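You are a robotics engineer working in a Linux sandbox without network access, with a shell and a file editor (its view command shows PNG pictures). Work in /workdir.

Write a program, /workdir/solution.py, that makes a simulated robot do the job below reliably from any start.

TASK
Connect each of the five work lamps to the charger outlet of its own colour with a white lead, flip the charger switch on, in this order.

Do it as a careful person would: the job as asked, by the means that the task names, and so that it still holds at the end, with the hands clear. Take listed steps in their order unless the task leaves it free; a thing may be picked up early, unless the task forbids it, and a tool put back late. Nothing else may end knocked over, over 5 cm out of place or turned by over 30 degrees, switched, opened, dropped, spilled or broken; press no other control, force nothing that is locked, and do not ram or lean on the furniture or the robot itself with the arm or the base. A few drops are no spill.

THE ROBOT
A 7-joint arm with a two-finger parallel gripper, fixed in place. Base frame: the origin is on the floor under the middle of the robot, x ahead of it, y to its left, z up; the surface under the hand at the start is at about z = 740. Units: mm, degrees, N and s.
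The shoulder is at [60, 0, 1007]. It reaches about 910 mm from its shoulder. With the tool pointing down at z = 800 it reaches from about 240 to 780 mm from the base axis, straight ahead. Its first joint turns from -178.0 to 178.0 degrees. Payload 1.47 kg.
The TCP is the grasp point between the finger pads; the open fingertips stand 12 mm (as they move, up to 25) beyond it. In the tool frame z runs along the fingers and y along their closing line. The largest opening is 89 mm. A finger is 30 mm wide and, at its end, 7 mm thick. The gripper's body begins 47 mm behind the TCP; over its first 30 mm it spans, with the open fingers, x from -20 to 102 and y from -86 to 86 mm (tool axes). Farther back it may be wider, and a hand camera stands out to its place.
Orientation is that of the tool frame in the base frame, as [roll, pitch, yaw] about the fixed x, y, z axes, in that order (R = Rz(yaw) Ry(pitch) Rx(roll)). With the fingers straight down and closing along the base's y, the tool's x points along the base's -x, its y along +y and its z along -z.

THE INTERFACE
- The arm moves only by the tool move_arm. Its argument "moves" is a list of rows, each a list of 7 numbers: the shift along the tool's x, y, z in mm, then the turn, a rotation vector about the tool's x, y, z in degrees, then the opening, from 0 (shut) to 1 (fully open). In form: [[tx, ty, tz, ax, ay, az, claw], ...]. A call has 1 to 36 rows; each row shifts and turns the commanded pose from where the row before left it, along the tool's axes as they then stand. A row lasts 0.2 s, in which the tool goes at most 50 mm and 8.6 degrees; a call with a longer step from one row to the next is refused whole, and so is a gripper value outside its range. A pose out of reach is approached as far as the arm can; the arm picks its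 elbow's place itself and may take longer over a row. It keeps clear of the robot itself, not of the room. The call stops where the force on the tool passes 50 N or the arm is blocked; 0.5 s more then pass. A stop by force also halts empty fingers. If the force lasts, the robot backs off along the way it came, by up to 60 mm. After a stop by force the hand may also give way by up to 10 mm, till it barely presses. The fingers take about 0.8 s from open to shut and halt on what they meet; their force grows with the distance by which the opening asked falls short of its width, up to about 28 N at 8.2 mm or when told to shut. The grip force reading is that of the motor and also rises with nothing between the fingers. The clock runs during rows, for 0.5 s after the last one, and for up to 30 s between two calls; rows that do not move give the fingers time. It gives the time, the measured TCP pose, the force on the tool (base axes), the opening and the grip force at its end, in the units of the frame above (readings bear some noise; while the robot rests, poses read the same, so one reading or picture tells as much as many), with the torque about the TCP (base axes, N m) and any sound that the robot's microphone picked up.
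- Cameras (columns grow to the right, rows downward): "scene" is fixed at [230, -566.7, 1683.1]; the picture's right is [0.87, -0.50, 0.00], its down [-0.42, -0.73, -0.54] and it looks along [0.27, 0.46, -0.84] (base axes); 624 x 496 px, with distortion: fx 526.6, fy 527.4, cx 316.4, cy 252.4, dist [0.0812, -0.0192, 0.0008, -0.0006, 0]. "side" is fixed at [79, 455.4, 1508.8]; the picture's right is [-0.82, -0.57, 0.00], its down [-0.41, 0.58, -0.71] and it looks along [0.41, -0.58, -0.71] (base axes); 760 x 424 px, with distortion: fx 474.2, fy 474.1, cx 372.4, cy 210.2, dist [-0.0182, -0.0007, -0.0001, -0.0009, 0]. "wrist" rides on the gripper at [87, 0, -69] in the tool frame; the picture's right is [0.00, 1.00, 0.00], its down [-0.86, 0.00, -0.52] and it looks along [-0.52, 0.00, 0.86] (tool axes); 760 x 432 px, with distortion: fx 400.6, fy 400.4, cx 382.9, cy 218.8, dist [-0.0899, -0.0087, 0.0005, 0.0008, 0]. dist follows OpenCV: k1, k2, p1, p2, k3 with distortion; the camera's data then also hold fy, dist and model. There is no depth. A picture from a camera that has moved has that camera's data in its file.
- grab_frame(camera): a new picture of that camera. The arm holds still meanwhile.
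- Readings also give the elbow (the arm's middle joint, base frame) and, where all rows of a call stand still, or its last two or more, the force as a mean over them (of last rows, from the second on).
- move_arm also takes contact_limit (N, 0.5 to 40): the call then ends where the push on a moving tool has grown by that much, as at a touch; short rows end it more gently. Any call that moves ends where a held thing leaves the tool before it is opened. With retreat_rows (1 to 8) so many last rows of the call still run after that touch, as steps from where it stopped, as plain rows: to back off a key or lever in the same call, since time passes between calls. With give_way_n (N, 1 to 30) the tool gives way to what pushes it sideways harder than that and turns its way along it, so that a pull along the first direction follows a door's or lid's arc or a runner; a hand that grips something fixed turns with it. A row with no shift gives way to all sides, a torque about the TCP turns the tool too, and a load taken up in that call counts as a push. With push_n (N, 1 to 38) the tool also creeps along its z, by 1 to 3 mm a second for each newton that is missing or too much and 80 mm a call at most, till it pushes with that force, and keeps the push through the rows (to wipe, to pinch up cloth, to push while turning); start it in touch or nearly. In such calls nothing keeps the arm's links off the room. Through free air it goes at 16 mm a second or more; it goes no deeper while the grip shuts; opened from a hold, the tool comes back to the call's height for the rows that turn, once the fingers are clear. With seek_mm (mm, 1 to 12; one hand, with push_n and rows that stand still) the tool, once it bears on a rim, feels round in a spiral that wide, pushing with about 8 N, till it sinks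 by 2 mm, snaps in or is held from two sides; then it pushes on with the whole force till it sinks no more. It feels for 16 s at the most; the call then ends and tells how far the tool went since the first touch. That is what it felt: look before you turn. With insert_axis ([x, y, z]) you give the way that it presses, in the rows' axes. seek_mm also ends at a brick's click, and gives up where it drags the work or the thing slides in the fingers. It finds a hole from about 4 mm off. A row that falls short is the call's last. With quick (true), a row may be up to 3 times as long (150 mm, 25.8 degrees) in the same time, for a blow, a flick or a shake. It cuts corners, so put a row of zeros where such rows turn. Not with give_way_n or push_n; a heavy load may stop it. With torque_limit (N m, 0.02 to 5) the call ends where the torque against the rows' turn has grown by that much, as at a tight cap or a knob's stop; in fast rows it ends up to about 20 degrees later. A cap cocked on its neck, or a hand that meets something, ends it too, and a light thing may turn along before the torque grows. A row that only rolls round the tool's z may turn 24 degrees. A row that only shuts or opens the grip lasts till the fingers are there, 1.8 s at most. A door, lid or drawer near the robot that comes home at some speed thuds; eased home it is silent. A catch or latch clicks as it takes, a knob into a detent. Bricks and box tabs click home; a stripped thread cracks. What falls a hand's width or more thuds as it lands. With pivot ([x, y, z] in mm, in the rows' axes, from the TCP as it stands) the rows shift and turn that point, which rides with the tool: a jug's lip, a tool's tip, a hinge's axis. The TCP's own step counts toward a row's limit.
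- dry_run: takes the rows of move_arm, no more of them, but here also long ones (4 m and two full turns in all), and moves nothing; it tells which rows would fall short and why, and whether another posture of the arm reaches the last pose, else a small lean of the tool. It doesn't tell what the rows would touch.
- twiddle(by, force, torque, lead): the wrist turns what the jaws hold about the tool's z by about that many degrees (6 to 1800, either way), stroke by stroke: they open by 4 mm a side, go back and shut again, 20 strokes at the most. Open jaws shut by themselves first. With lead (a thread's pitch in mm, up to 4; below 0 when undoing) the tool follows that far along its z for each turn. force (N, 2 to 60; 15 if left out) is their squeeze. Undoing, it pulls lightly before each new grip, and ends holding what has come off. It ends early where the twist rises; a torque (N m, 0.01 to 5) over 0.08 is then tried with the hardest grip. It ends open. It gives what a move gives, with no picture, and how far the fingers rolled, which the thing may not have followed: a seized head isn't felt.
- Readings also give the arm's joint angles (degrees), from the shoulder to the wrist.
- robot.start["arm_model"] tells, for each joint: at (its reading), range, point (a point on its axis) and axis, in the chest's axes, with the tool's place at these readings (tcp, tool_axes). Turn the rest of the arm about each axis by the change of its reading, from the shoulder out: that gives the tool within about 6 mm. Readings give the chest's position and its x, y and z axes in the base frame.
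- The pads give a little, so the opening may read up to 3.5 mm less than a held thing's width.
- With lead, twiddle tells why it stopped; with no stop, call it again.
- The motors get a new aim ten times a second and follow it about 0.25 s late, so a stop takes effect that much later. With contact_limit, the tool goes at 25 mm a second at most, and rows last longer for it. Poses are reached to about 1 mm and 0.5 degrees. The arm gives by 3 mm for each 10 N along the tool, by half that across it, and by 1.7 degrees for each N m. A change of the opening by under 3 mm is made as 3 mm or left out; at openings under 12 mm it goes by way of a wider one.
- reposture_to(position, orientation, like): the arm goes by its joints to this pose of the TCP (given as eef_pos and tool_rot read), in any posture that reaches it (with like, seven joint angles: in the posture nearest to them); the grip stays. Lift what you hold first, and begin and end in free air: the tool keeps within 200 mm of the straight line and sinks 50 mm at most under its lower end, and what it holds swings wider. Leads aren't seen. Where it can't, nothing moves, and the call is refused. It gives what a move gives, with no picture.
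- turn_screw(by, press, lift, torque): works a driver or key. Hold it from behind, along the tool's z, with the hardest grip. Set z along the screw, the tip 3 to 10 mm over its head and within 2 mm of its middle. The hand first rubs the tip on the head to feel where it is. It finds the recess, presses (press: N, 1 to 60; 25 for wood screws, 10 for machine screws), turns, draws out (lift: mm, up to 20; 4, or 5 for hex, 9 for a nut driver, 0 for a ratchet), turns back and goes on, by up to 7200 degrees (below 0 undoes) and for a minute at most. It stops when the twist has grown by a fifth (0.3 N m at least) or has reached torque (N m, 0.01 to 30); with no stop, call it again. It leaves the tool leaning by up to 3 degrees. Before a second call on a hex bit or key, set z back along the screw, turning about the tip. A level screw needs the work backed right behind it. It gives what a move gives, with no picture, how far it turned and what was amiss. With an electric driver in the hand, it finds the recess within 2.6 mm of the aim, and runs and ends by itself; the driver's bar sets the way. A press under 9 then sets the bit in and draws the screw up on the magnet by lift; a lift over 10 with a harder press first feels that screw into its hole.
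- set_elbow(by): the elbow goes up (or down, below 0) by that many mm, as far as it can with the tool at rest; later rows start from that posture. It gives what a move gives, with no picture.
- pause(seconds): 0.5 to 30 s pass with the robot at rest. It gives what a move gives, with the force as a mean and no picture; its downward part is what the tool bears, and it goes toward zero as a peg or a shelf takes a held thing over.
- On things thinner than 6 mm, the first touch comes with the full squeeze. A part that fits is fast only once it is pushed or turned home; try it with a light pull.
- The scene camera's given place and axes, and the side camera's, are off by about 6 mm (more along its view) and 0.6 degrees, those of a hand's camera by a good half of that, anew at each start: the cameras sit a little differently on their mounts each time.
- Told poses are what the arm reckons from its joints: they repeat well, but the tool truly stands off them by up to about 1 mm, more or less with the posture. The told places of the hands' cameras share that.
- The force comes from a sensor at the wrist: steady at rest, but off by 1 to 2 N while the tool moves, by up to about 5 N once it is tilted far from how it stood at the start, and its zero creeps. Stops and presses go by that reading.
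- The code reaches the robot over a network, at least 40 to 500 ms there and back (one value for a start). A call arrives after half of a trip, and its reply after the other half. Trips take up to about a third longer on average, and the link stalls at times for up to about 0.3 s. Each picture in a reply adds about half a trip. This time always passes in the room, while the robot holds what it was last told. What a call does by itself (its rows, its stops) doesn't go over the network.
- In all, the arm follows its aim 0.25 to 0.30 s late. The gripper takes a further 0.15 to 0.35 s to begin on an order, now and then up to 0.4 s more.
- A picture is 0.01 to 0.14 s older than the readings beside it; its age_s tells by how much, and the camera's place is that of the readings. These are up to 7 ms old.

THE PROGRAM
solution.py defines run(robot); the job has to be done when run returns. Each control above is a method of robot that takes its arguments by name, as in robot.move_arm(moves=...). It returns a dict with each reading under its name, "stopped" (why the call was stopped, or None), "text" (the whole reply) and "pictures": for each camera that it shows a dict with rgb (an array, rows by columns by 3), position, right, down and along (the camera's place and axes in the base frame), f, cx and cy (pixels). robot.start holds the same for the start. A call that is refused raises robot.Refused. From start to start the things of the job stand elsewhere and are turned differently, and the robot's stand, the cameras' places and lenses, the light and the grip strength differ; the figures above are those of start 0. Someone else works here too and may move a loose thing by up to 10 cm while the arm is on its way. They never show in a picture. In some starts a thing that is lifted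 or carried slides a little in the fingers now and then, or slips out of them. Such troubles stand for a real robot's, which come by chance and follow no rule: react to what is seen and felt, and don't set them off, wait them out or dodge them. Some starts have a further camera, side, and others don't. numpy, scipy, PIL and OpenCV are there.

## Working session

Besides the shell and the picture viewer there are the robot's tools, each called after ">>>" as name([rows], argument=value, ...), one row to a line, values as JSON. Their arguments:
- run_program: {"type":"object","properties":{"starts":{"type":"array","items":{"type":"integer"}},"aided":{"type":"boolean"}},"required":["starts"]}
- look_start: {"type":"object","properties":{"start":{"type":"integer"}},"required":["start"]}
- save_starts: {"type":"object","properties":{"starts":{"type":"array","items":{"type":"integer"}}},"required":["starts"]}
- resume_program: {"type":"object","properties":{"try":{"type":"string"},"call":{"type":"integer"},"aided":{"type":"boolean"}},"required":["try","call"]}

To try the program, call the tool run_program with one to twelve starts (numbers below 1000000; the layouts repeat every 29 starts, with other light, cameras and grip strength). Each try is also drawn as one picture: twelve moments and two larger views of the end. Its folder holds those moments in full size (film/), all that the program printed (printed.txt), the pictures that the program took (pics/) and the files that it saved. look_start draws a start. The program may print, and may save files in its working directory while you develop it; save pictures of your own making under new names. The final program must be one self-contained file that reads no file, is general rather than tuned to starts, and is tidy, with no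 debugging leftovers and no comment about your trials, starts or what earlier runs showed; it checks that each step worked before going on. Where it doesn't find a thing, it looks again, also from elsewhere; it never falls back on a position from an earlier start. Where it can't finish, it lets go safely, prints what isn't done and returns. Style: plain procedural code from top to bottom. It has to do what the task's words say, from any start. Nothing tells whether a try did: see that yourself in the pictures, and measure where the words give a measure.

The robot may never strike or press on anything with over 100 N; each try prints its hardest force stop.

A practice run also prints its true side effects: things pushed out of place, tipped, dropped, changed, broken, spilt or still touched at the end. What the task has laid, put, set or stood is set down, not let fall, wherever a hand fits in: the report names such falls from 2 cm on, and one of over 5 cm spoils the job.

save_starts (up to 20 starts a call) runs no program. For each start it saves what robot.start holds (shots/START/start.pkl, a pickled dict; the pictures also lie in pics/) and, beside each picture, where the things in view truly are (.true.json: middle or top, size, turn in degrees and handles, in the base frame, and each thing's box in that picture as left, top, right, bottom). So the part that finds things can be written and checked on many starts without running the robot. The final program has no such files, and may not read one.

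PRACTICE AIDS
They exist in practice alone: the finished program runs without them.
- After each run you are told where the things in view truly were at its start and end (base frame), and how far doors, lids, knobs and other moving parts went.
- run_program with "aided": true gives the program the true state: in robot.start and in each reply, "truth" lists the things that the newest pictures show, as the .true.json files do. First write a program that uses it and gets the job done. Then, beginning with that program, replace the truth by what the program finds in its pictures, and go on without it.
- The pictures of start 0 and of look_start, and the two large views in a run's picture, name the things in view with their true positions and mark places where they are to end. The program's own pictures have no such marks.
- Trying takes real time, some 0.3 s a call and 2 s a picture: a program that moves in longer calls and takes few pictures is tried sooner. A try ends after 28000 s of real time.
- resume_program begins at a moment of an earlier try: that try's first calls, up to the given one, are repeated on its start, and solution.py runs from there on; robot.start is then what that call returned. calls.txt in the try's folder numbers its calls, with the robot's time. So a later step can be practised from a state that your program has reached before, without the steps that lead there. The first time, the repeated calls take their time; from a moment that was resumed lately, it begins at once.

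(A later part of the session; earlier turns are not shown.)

>>> run_program(starts=[318411,399453,348710,405995,333303,454556,569975,428983,220180,949892,344115,976143], aided=false)

```text
start 318411: the program ran to its end; ended at 708 s after 332 calls; force stops 0; side effects: none; picture: runs/041_start318411/film.png
truly, at the start (base frame, mm): charging lead middle [355.0, 144.0, 742.0]; charging plug middle [395.0, 22.0, 746.0], turned -77.0 degrees; charging plug middle [434.0, 42.0, 746.0], turned -49.0 degrees; charging lead middle [559.0, 207.0, 742.0]; charging plug middle [524.0, 83.0, 746.0], turned -111.0 degrees; charging plug middle [567.0, 79.0, 746.0], turned -83.0 degrees; charging lead middle [551.0, -182.0, 742.0]; charging plug middle [534.0, -82.0, 746.0], turned -162.0 degrees; charging plug middle [571.0, -58.0, 746.0], turned 167.0 degrees; charging lead middle [366.0, -385.0, 742.0]; charging plug middle [398.0, -260.0, 746.0], turned -105.0 degrees; charging plug middle [438.0, -278.0, 746.0], turned -124.0 degrees; charging lead middle [558.0, -413.0, 742.0]; charging plug middle [528.0, -288.0, 746.0], turned 94.0 degrees; charging plug middle [572.0, -285.0, 746.0], turned -110.0 degrees; charger switch middle [739.0, -176.0, 818.0], slid to 0.0 (shut 0.0, open 14.0)
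truly, at the end (base frame, mm): charging lead middle [543.0, 64.0, 757.0]; charging plug middle [662.0, -27.0, 776.0], turned -95.0 degrees; charging plug middle [662.0, 150.0, 776.0], turned 171.0 degrees; charging lead middle [566.0, 80.0, 757.0]; charging plug middle [662.0, -71.0, 776.0], turned -71.0 degrees; charging plug middle [662.0, 231.0, 776.0], turned 157.0 degrees; charging lead middle [555.0, -59.0, 753.0]; charging plug middle [662.0, 71.0, 776.0], turned -167.0 degrees; charging plug middle [662.0, -159.0, 776.0], turned -11.0 degrees; charging lead middle [542.0, -293.0, 757.0]; charging plug middle [662.0, -203.0, 776.0], turned -171.0 degrees; charging plug middle [660.0, -379.0, 776.0], turned -4.0 degrees; charging lead middle [543.0, -212.0, 755.0]; charging plug middle [662.0, -115.0, 776.0], turned 12.0 degrees; charging plug middle [660.0, -299.0, 776.0], turned -2.0 degrees; charger switch middle [739.0, -190.0, 818.0], slid to 14.0 (shut 0.0, open 14.0)
truly, parts that move: charger switch slides from 0 (shut) to 14 (open) mm: 0 at the start, 0 to 14 on the way, 14 at the end
Done: all five lamps are connected and the charger is on.

start 399453: the program ran to its end; ended at 753 s after 348 calls; force stops 0; side effects: none; picture: runs/041_start399453/film.png
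truly, at the start (base frame, mm): charging lead middle [455.0, 131.0, 742.0]; charging plug middle [389.0, 21.0, 746.0], turned -126.0 degrees; charging plug middle [430.0, 5.0, 746.0], turned -98.0 degrees; charging lead middle [610.0, 301.0, 742.0]; charging plug middle [554.0, 194.0, 746.0], turned -53.0 degrees; charging plug middle [591.0, 171.0, 746.0], turned 70.0 degrees; charging lead middle [518.0, -11.0, 742.0]; charging plug middle [501.0, 117.0, 746.0], turned -84.0 degrees; charging plug middle [545.0, 115.0, 746.0], turned -102.0 degrees; charging lead middle [539.0, -287.0, 742.0]; charging plug middle [567.0, -185.0, 746.0], turned -148.0 degrees; charging plug middle [611.0, -180.0, 746.0], turned 27.0 degrees; charging lead middle [610.0, -384.0, 742.0]; charging plug middle [575.0, -260.0, 746.0], turned 95.0 degrees; charging plug middle [618.0, -255.0, 746.0], turned -106.0 degrees; charger switch middle [739.0, -126.0, 818.0], slid to 0.0 (shut 0.0, open 14.0)
truly, at the end (base frame, mm): charging lead middle [543.0, 114.0, 757.0]; charging plug middle [662.0, 23.0, 776.0], turned 8.0 degrees; charging plug middle [663.0, 200.0, 776.0], turned 110.0 degrees; charging lead middle [565.0, 125.0, 757.0]; charging plug middle [662.0, -21.0, 776.0], turned 166.0 degrees; charging plug middle [661.0, 280.0, 775.0], turned 170.0 degrees; charging lead middle [551.0, 4.0, 754.0]; charging plug middle [662.0, 121.0, 776.0], turned 72.0 degrees; charging plug middle [662.0, -109.0, 776.0], turned 22.0 degrees; charging lead middle [570.0, -206.0, 757.0]; charging plug middle [657.0, -330.0, 776.0], turned 20.0 degrees; charging plug middle [662.0, -153.0, 776.0], turned -47.0 degrees; charging lead middle [559.0, -194.0, 755.0]; charging plug middle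 [662.0, -65.0, 776.0], turned 139.0 degrees; charging plug middle [663.0, -250.0, 776.0], turned 130.0 degrees; charger switch middle [739.0, -140.0, 818.0], slid to 14.0 (shut 0.0, open 14.0)
truly, parts that move: charger switch slides from 0 (shut) to 14 (open) mm: 0 at the start, 0 to 14 on the way, 14 at the end
Done: all five lamps are connected and the charger is on.

start 348710: the program ran to its end; ended at 695 s after 328 calls; force stops 0; side effects: none; picture: runs/041_start348710/film.png
truly, at the start (base frame, mm): charging lead middle [448.0, 190.0, 743.0]; charging plug middle [405.0, 72.0, 746.0], turned -155.0 degrees; charging plug middle [446.0, 58.0, 746.0], turned 153.0 degrees; charging lead middle [511.0, 206.0, 743.0]; charging plug middle [557.0, 86.0, 746.0], turned -118.0 degrees; charging plug middle [595.0, 108.0, 746.0], turned 18.0 degrees; charging lead middle [479.0, -171.0, 742.0]; charging plug middle [470.0, -42.0, 746.0], turned -87.0 degrees; charging plug middle [514.0, -47.0, 746.0], turned -106.0 degrees; charging lead middle [337.0, -305.0, 742.0]; charging plug middle [374.0, -182.0, 746.0], turned -108.0 degrees; charging plug middle [413.0, -202.0, 746.0], turned -126.0 degrees; charging lead middle [547.0, -421.0, 742.0]; charging plug middle [585.0, -298.0, 746.0], turned -109.0 degrees; charging plug middle [624.0, -318.0, 746.0], turned -127.0 degrees; charger switch middle [739.0, -176.0, 818.0], slid to 0.0 (shut 0.0, open 14.0)
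truly, at the end (base frame, mm): charging lead middle [545.0, 70.0, 753.0]; charging plug middle [662.0, -27.0, 776.0], turned 28.0 degrees; charging plug middle [662.0, 150.0, 776.0], turned 14.0 degrees; charging lead middle [565.0, 81.0, 757.0]; charging plug middle [662.0, -71.0, 776.0], turned -65.0 degrees; charging plug middle [662.0, 230.0, 776.0], turned 101.0 degrees; charging lead middle [548.0, -46.0, 757.0]; charging plug middle [660.0, 70.0, 776.0], turned -16.0 degrees; charging plug middle [662.0, -159.0, 776.0], turned 64.0 degrees; charging lead middle [542.0, -209.0, 758.0]; charging plug middle [662.0, -115.0, 776.0], turned 175.0 degrees; charging plug middle [659.0, -300.0, 776.0], turned 116.0 degrees; charging lead middle [544.0, -294.0, 756.0]; charging plug middle [662.0, -203.0, 776.0], turned 131.0 degrees; charging plug middle [663.0, -380.0, 776.0], turned 91.0 degrees; charger switch middle [739.0, -190.0, 818.0], slid to 14.0 (shut 0.0, open 14.0)
truly, parts that move: charger switch slides from 0 (shut) to 14 (open) mm: 0 at the start, 0 to 14 on the way, 14 at the end
Done: all five lamps are connected and the charger is on.

start 405995: the program ran to its end; ended at 704 s after 375 calls; force stops 0; side effects: none; picture: runs/041_start405995/film.png
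truly, at the start (base frame, mm): charging lead middle [514.0, 199.0, 743.0]; charging plug middle [464.0, 75.0, 746.0], turned 12.0 degrees; charging plug middle [500.0, 78.0, 746.0], turned -75.0 degrees; charging lead middle [543.0, 208.0, 744.0]; charging plug middle [566.0, 81.0, 746.0], turned 12.0 degrees; charging plug middle [607.0, 97.0, 746.0], turned 5.0 degrees; charging lead middle [508.0, -175.0, 742.0]; charging plug middle [462.0, -58.0, 746.0], turned -52.0 degrees; charging plug middle [504.0, -44.0, 746.0], turned 116.0 degrees; charging lead middle [461.0, -389.0, 742.0]; charging plug middle [415.0, -269.0, 746.0], turned -70.0 degrees; charging plug middle [458.0, -260.0, 746.0], turned -89.0 degrees; charging lead middle [569.0, -387.0, 742.0]; charging plug middle [546.0, -260.0, 746.0], turned -102.0 degrees; charging plug middle [590.0, -260.0, 746.0], turned -100.0 degrees; charger switch middle [739.0, -176.0, 818.0], slid to 0.0 (shut 0.0, open 14.0)
truly, at the end (base frame, mm): charging lead middle [601.0, 82.0, 766.0]; charging plug middle [662.0, -27.0, 776.0], turned -91.0 degrees; charging plug middle [662.0, 150.0, 777.0], turned 5.0 degrees; charging lead middle [592.0, 88.0, 767.0]; charging plug middle [662.0, -70.0, 776.0], turned 95.0 degrees; charging plug middle [662.0, 231.0, 776.0], turned 148.0 degrees; charging lead middle [550.0, -43.0, 757.0]; charging plug middle [662.0, 70.0, 776.0], turned 82.0 degrees; charging plug middle [661.0, -159.0, 776.0], turned 43.0 degrees; charging lead middle [544.0, -291.0, 755.0]; charging plug middle [662.0, -203.0, 776.0], turned -19.0 degrees; charging plug middle [663.0, -380.0, 776.0], turned 101.0 degrees; charging lead middle [544.0, -209.0, 756.0]; charging plug middle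 [662.0, -115.0, 776.0], turned -30.0 degrees; charging plug middle [662.0, -301.0, 776.0], turned -6.0 degrees; charger switch middle [739.0, -190.0, 818.0], slid to 14.0 (shut 0.0, open 14.0)
truly, parts that move: charger switch slides from 0 (shut) to 14 (open) mm: 0 at the start, 0 to 14 on the way, 14 at the end
Done: all five lamps are connected and the charger is on.

start 333303: the program ran to its end; ended at 1009 s after 428 calls; force stops 0; side effects: none; picture: runs/041_start333303/film.png
truly, at the start (base frame, mm): charging lead middle [445.0, 106.0, 742.0]; charging plug middle [425.0, -21.0, 746.0], turned -104.0 degrees; charging plug middle [469.0, -21.0, 746.0], turned -76.0 degrees; charging lead middle [615.0, 131.0, 742.0]; charging plug middle [604.0, 9.0, 746.0], turned -55.0 degrees; charging plug middle [647.0, 3.0, 746.0], turned 92.0 degrees; charging lead middle [541.0, -225.0, 744.0]; charging plug middle [490.0, -114.0, 746.0], turned -152.0 degrees; charging plug middle [529.0, -94.0, 746.0], turned -148.0 degrees; charging lead middle [444.0, -452.0, 742.0]; charging plug middle [402.0, -330.0, 746.0], turned -66.0 degrees; charging plug middle [446.0, -323.0, 746.0], turned -98.0 degrees; charging lead middle [537.0, -335.0, 742.0]; charging plug middle [600.0, -223.0, 746.0], turned 48.0 degrees; charging plug middle [634.0, -250.0, 746.0], turned -146.0 degrees; charger switch middle [739.0, -226.0, 818.0], slid to 0.0 (shut 0.0, open 14.0)
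truly, at the end (base frame, mm): charging lead middle [544.0, 14.0, 757.0]; charging plug middle [662.0, -77.0, 776.0], turned -166.0 degrees; charging plug middle [663.0, 100.0, 776.0], turned 28.0 degrees; charging lead middle [566.0, 27.0, 758.0]; charging plug middle [662.0, -121.0, 776.0], turned -29.0 degrees; charging plug middle [662.0, 180.0, 776.0], turned 84.0 degrees; charging lead middle [551.0, -88.0, 755.0]; charging plug middle [663.0, 20.0, 776.0], turned -169.0 degrees; charging plug middle [662.0, -209.0, 776.0], turned 51.0 degrees; charging lead middle [544.0, -345.0, 756.0]; charging plug middle [662.0, -253.0, 776.0], turned -131.0 degrees; charging plug middle [663.0, -430.0, 776.0], turned -87.0 degrees; charging lead middle [548.0, -273.0, 755.0]; charging plug middle [662.0, -165.0, 776.0], turned 128.0 degrees; charging plug middle [662.0, -350.0, 776.0], turned 167.0 degrees; charger switch middle [739.0, -240.0, 818.0], slid to 14.0 (shut 0.0, open 14.0)
truly, parts that move: charger switch slides from 0 (shut) to 14 (open) mm: 0 at the start, 0 to 14 on the way, 14 at the end
Done: all five lamps are connected and the charger is on.

start 454556: the program ran to its end; ended at 639 s after 325 calls; force stops 0; side effects: none; picture: runs/041_start454556/film.png
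truly, at the start (base frame, mm): charging lead middle [487.0, 148.0, 742.0]; charging plug middle [418.0, 40.0, 746.0], turned -128.0 degrees; charging plug middle [459.0, 23.0, 746.0], turned -100.0 degrees; charging lead middle [568.0, 249.0, 742.0]; charging plug middle [568.0, 121.0, 746.0], turned -95.0 degrees; charging plug middle [611.0, 128.0, 746.0], turned -67.0 degrees; charging lead middle [572.0, -173.0, 742.0]; charging plug middle [527.0, -52.0, 746.0], turned -71.0 degrees; charging plug middle [570.0, -44.0, 746.0], turned -89.0 degrees; charging lead middle [347.0, -307.0, 742.0]; charging plug middle [377.0, -182.0, 746.0], turned -105.0 degrees; charging plug middle [418.0, -200.0, 746.0], turned -123.0 degrees; charging lead middle [557.0, -507.0, 742.0]; charging plug middle [590.0, -383.0, 746.0], turned -106.0 degrees; charging plug middle [630.0, -401.0, 746.0], turned -125.0 degrees; charger switch middle [739.0, -176.0, 818.0], slid to 0.0 (shut 0.0, open 14.0)
truly, at the end (base frame, mm): charging lead middle [542.0, 62.0, 757.0]; charging plug middle [662.0, -27.0, 776.0], turned -174.0 degrees; charging plug middle [660.0, 150.0, 776.0], turned -164.0 degrees; charging lead middle [564.0, 78.0, 758.0]; charging plug middle [662.0, -71.0, 776.0], turned -30.0 degrees; charging plug middle [659.0, 230.0, 776.0], turned 173.0 degrees; charging lead middle [551.0, -44.0, 756.0]; charging plug middle [663.0, 70.0, 776.0], turned -153.0 degrees; charging plug middle [662.0, -159.0, 776.0], turned 68.0 degrees; charging lead middle [544.0, -210.0, 758.0]; charging plug middle [662.0, -115.0, 776.0], turned 172.0 degrees; charging plug middle [663.0, -300.0, 776.0], turned -43.0 degrees; charging lead middle [544.0, -290.0, 756.0]; charging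 plug middle [662.0, -203.0, 776.0], turned 101.0 degrees; charging plug middle [663.0, -380.0, 776.0], turned -19.0 degrees; charger switch middle [739.0, -190.0, 818.0], slid to 14.0 (shut 0.0, open 14.0)
truly, parts that move: charger switch slides from 0 (shut) to 14 (open) mm: 0 at the start, 0 to 14 on the way, 14 at the end
Done: all five lamps are connected and the charger is on.

start 569975: the program ran to its end; ended at 614 s after 328 calls; force stops 0; side effects: none; picture: runs/041_start569975/film.png
truly, at the start (base frame, mm): charging lead middle [404.0, 123.0, 742.0]; charging plug middle [368.0, 0.0, 746.0], turned -112.0 degrees; charging plug middle [412.0, -5.0, 746.0], turned -84.0 degrees; charging lead middle [552.0, 191.0, 742.0]; charging plug middle [527.0, 65.0, 746.0], turned -107.0 degrees; charging plug middle [571.0, 63.0, 746.0], turned -79.0 degrees; charging lead middle [504.0, -155.0, 742.0]; charging plug middle [446.0, -37.0, 746.0], turned 103.0 degrees; charging plug middle [489.0, -33.0, 746.0], turned -143.0 degrees; charging lead middle [401.0, -346.0, 742.0]; charging plug middle [437.0, -222.0, 746.0], turned -108.0 degrees; charging plug middle [477.0, -242.0, 746.0], turned -126.0 degrees; charging lead middle [587.0, -503.0, 742.0]; charging plug middle [570.0, -375.0, 746.0], turned -84.0 degrees; charging plug middle [614.0, -377.0, 746.0], turned -103.0 degrees; charger switch middle [739.0, -176.0, 818.0], slid to 0.0 (shut 0.0, open 14.0)
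truly, at the end (base frame, mm): charging lead middle [548.0, -45.0, 758.0]; charging plug middle [662.0, -159.0, 776.0], turned -5.0 degrees; charging plug middle [659.0, 70.0, 776.0], turned 81.0 degrees; charging lead middle [567.0, 83.0, 757.0]; charging plug middle [662.0, -71.0, 776.0], turned 5.0 degrees; charging plug middle [662.0, 231.0, 776.0], turned 19.0 degrees; charging lead middle [545.0, 50.0, 756.0]; charging plug middle [662.0, 150.0, 776.0], turned 176.0 degrees; charging plug middle [662.0, -27.0, 776.0], turned 68.0 degrees; charging lead middle [543.0, -209.0, 756.0]; charging plug middle [662.0, -115.0, 776.0], turned 156.0 degrees; charging plug middle [660.0, -299.0, 776.0], turned 51.0 degrees; charging lead middle [543.0, -290.0, 757.0]; charging plug middle [662.0, -203.0, 776.0], turned 146.0 degrees; charging plug middle [663.0, -380.0, 776.0], turned 173.0 degrees; charger switch middle [739.0, -190.0, 818.0], slid to 14.0 (shut 0.0, open 14.0)
truly, parts that move: charger switch slides from 0 (shut) to 14 (open) mm: 0 at the start, 0 to 14 on the way, 14 at the end
Done: all five lamps are connected and the charger is on.

start 428983: the program ran to its end; ended at 676 s after 355 calls; force stops 0; side effects: none; picture: runs/041_start428983/film.png
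truly, at the start (base frame, mm): charging lead middle [515.0, 119.0, 742.0]; charging plug middle [447.0, 9.0, 746.0], turned -127.0 degrees; charging plug middle [488.0, -7.0, 746.0], turned -99.0 degrees; charging lead middle [661.0, 245.0, 742.0]; charging plug middle [613.0, 133.0, 746.0], turned -44.0 degrees; charging plug middle [653.0, 114.0, 746.0], turned 74.0 degrees; charging lead middle [576.0, -244.0, 742.0]; charging plug middle [581.0, -115.0, 746.0], turned -93.0 degrees; charging plug middle [624.0, -124.0, 746.0], turned -112.0 degrees; charging lead middle [491.0, -386.0, 742.0]; charging plug middle [469.0, -259.0, 746.0], turned -81.0 degrees; charging plug middle [513.0, -259.0, 746.0], turned -100.0 degrees; charging lead middle [603.0, -365.0, 742.0]; charging plug middle [618.0, -237.0, 746.0], turned -98.0 degrees; charging plug middle [660.0, -250.0, 746.0], turned -117.0 degrees; charger switch middle [789.0, -176.0, 818.0], slid to 0.0 (shut 0.0, open 14.0)
truly, at the end (base frame, mm): charging lead middle [594.0, 64.0, 756.0]; charging plug middle [712.0, -27.0, 776.0], turned 156.0 degrees; charging plug middle [713.0, 150.0, 776.0], turned 141.0 degrees; charging lead middle [616.0, 76.0, 757.0]; charging plug middle [712.0, -71.0, 776.0], turned -175.0 degrees; charging plug middle [712.0, 231.0, 776.0], turned 129.0 degrees; charging lead middle [600.0, -46.0, 756.0]; charging plug middle [712.0, 70.0, 776.0], turned -9.0 degrees; charging plug middle [712.0, -159.0, 776.0], turned -17.0 degrees; charging lead middle [593.0, -291.0, 757.0]; charging plug middle [712.0, -203.0, 776.0], turned -9.0 degrees; charging plug middle [712.0, -380.0, 776.0], turned -90.0 degrees; charging lead middle [594.0, -208.0, 756.0]; charging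 plug middle [712.0, -115.0, 776.0], turned -6.0 degrees; charging plug middle [712.0, -300.0, 776.0], turned 50.0 degrees; charger switch middle [789.0, -190.0, 818.0], slid to 14.0 (shut 0.0, open 14.0)
truly, parts that move: charger switch slides from 0 (shut) to 14 (open) mm: 0 at the start, 0 to 14 on the way, 14 at the end
Done: all five lamps are connected and the charger is on.

start 220180: the program ran to its end; ended at 786 s after 413 calls; force stops 0; side effects: none; picture: runs/041_start220180/film.png
truly, at the start (base frame, mm): charging lead middle [466.0, 214.0, 742.0]; charging plug middle [427.0, 91.0, 746.0], turned -113.0 degrees; charging plug middle [470.0, 85.0, 746.0], turned -85.0 degrees; charging lead middle [629.0, 249.0, 742.0]; charging plug middle [603.0, 130.0, 746.0], turned 40.0 degrees; charging plug middle [645.0, 118.0, 746.0], turned 85.0 degrees; charging lead middle [588.0, -229.0, 742.0]; charging plug middle [536.0, -111.0, 746.0], turned -68.0 degrees; charging plug middle [579.0, -100.0, 746.0], turned -86.0 degrees; charging lead middle [497.0, -413.0, 743.0]; charging plug middle [430.0, -303.0, 746.0], turned -149.0 degrees; charging plug middle [470.0, -286.0, 746.0], turned -177.0 degrees; charging lead middle [534.0, -487.0, 743.0]; charging plug middle [562.0, -362.0, 746.0], turned -110.0 degrees; charging plug middle [603.0, -378.0, 746.0], turned 112.0 degrees; charger switch middle [739.0, -176.0, 818.0], slid to 0.0 (shut 0.0, open 14.0)
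truly, at the end (base frame, mm): charging lead middle [544.0, 63.0, 756.0]; charging plug middle [662.0, -27.0, 776.0], turned 105.0 degrees; charging plug middle [662.0, 150.0, 776.0], turned 156.0 degrees; charging lead middle [565.0, 77.0, 761.0]; charging plug middle [662.0, -71.0, 776.0], turned -47.0 degrees; charging plug middle [662.0, 231.0, 776.0], turned 148.0 degrees; charging lead middle [550.0, -47.0, 756.0]; charging plug middle [663.0, 70.0, 776.0], turned 162.0 degrees; charging plug middle [662.0, -159.0, 776.0], turned 122.0 degrees; charging lead middle [544.0, -215.0, 757.0]; charging plug middle [662.0, -115.0, 776.0], turned 81.0 degrees; charging plug middle [663.0, -300.0, 776.0], turned 28.0 degrees; charging lead middle [545.0, -299.0, 756.0]; charging plug middle [662.0, -203.0, 776.0], turned 162.0 degrees; charging plug middle [663.0, -380.0, 776.0], turned 67.0 degrees; charger switch middle [739.0, -190.0, 818.0], slid to 14.0 (shut 0.0, open 14.0)
truly, parts that move: charger switch slides from 0 (shut) to 14 (open) mm: 0 at the start, 0 to 14 on the way, 14 at the end
Done: all five lamps are connected and the charger is on.

start 949892: the program ran to its end; ended at 890 s after 475 calls; force stops 0; side effects: none; picture: runs/041_start949892/film.png
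truly, at the start (base frame, mm): charging lead middle [472.0, 195.0, 742.0]; charging plug middle [419.0, 77.0, 746.0], turned -119.0 degrees; charging plug middle [462.0, 66.0, 746.0], turned -91.0 degrees; charging lead middle [616.0, 140.0, 742.0]; charging plug middle [577.0, 17.0, 746.0], turned -113.0 degrees; charging plug middle [621.0, 11.0, 746.0], turned -85.0 degrees; charging lead middle [500.0, -213.0, 742.0]; charging plug middle [453.0, -93.0, 746.0], turned -47.0 degrees; charging plug middle [497.0, -85.0, 746.0], turned -105.0 degrees; charging lead middle [428.0, -419.0, 742.0]; charging plug middle [402.0, -293.0, 746.0], turned -80.0 degrees; charging plug middle [446.0, -292.0, 746.0], turned -98.0 degrees; charging lead middle [575.0, -403.0, 742.0]; charging plug middle [507.0, -294.0, 747.0], turned -157.0 degrees; charging plug middle [549.0, -277.0, 746.0], turned -69.0 degrees; charger switch middle [739.0, -176.0, 818.0], slid to 0.0 (shut 0.0, open 14.0)
truly, at the end (base frame, mm): charging lead middle [544.0, 63.0, 756.0]; charging plug middle [662.0, -27.0, 776.0], turned -130.0 degrees; charging plug middle [663.0, 150.0, 776.0], turned -168.0 degrees; charging lead middle [600.0, 95.0, 762.0]; charging plug middle [662.0, -71.0, 776.0], turned -91.0 degrees; charging plug middle [662.0, 230.0, 776.0], turned 35.0 degrees; charging lead middle [550.0, -59.0, 756.0]; charging plug middle [663.0, 69.0, 776.0], turned -47.0 degrees; charging plug middle [662.0, -159.0, 776.0], turned 36.0 degrees; charging lead middle [544.0, -290.0, 757.0]; charging plug middle [662.0, -203.0, 776.0], turned 58.0 degrees; charging plug middle [662.0, -380.0, 776.0], turned 152.0 degrees; charging lead middle [548.0, -220.0, 755.0]; charging plug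 middle [662.0, -115.0, 776.0], turned -45.0 degrees; charging plug middle [663.0, -300.0, 776.0], turned 62.0 degrees; charger switch middle [739.0, -190.0, 818.0], slid to 14.0 (shut 0.0, open 14.0)
truly, parts that move: charger switch slides from 0 (shut) to 14 (open) mm: 0 at the start, 0 to 14 on the way, 14 at the end
Done: all five lamps are connected and the charger is on.

start 344115: the program ran to its end; ended at 780 s after 376 calls; force stops 0; side effects: none; picture: runs/041_start344115/film.png
truly, at the start (base frame, mm): charging lead middle [443.0, 188.0, 742.0]; charging plug middle [423.0, 61.0, 746.0], turned -104.0 degrees; charging plug middle [467.0, 62.0, 746.0], turned -76.0 degrees; charging lead middle [607.0, 197.0, 742.0]; charging plug middle [538.0, 96.0, 746.0], turned -71.0 degrees; charging plug middle [573.0, 69.0, 746.0], turned 63.0 degrees; charging lead middle [460.0, -87.0, 742.0]; charging plug middle [507.0, 33.0, 746.0], turned -112.0 degrees; charging plug middle [545.0, 10.0, 746.0], turned -131.0 degrees; charging lead middle [519.0, -310.0, 742.0]; charging plug middle [579.0, -196.0, 746.0], turned -111.0 degrees; charging plug middle [614.0, -223.0, 746.0], turned -151.0 degrees; charging lead middle [624.0, -418.0, 742.0]; charging plug middle [572.0, -308.0, 746.0], turned 120.0 degrees; charging plug middle [610.0, -287.0, 746.0], turned 109.0 degrees; charger switch middle [739.0, -176.0, 818.0], slid to 0.0 (shut 0.0, open 14.0)
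truly, at the end (base frame, mm): charging lead middle [543.0, 63.0, 757.0]; charging plug middle [662.0, -27.0, 776.0], turned 123.0 degrees; charging plug middle [662.0, 150.0, 776.0], turned 125.0 degrees; charging lead middle [614.0, 92.0, 756.0]; charging plug middle [662.0, -71.0, 776.0], turned 137.0 degrees; charging plug middle [662.0, 231.0, 776.0], turned 56.0 degrees; charging lead middle [553.0, -50.0, 754.0]; charging plug middle [662.0, 70.0, 776.0], turned 36.0 degrees; charging plug middle [662.0, -159.0, 776.0], turned 112.0 degrees; charging lead middle [543.0, -293.0, 757.0]; charging plug middle [662.0, -203.0, 776.0], turned -157.0 degrees; charging plug middle [663.0, -379.0, 776.0], turned -39.0 degrees; charging lead middle [622.0, -270.0, 772.0]; charging plug middle [662.0, -115.0, 776.0], turned -88.0 degrees; charging plug middle [661.0, -302.0, 776.0], turned -78.0 degrees; charger switch middle [739.0, -190.0, 818.0], slid to 14.0 (shut 0.0, open 14.0)
truly, parts that move: charger switch slides from 0 (shut) to 14 (open) mm: 0 at the start, 0 to 14 on the way, 14 at the end
Done: all five lamps are connected and the charger is on.

start 976143: the program ran to its end; ended at 678 s after 350 calls; force stops 0; side effects: none; picture: runs/041_start976143/film.png
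truly, at the start (base frame, mm): charging lead middle [469.0, 167.0, 742.0]; charging plug middle [422.0, 47.0, 746.0], turned -117.0 degrees; charging plug middle [465.0, 38.0, 746.0], turned -89.0 degrees; charging lead middle [643.0, 178.0, 742.0]; charging plug middle [604.0, 63.0, 746.0], turned -41.0 degrees; charging plug middle [644.0, 46.0, 746.0], turned 79.0 degrees; charging lead middle [443.0, -199.0, 742.0]; charging plug middle [478.0, -75.0, 746.0], turned -107.0 degrees; charging plug middle [518.0, -94.0, 746.0], turned -125.0 degrees; charging lead middle [554.0, -310.0, 742.0]; charging plug middle [563.0, -196.0, 746.0], turned -168.0 degrees; charging plug middle [607.0, -189.0, 746.0], turned 92.0 degrees; charging lead middle [670.0, -428.0, 742.0]; charging plug middle [579.0, -337.0, 746.0], turned 132.0 degrees; charging plug middle [615.0, -312.0, 746.0], turned -75.0 degrees; charger switch middle [739.0, -126.0, 818.0], slid to 0.0 (shut 0.0, open 14.0)
truly, at the end (base frame, mm): charging lead middle [544.0, 114.0, 756.0]; charging plug middle [662.0, 23.0, 776.0], turned 163.0 degrees; charging plug middle [662.0, 200.0, 776.0], turned -157.0 degrees; charging lead middle [567.0, 124.0, 756.0]; charging plug middle [662.0, -21.0, 776.0], turned -114.0 degrees; charging plug middle [662.0, 280.0, 776.0], turned -164.0 degrees; charging lead middle [550.0, 5.0, 757.0]; charging plug middle [662.0, 121.0, 776.0], turned 50.0 degrees; charging plug middle [662.0, -109.0, 776.0], turned 3.0 degrees; charging lead middle [547.0, -144.0, 756.0]; charging plug middle [662.0, -65.0, 776.0], turned 6.0 degrees; charging plug middle [663.0, -250.0, 776.0], turned 78.0 degrees; charging lead middle [544.0, -247.0, 756.0]; charging plug middle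 [662.0, -153.0, 776.0], turned -13.0 degrees; charging plug middle [662.0, -330.0, 776.0], turned 79.0 degrees; charger switch middle [739.0, -140.0, 818.0], slid to 14.0 (shut 0.0, open 14.0)
truly, parts that move: charger switch slides from 0 (shut) to 14 (open) mm: 0 at the start, 0 to 14 on the way, 14 at the end
Done: all five lamps are connected and the charger is on.
```

```bash
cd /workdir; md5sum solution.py
```

```text
6eafdfd577fcf96f723b56646c527691  solution.py
```

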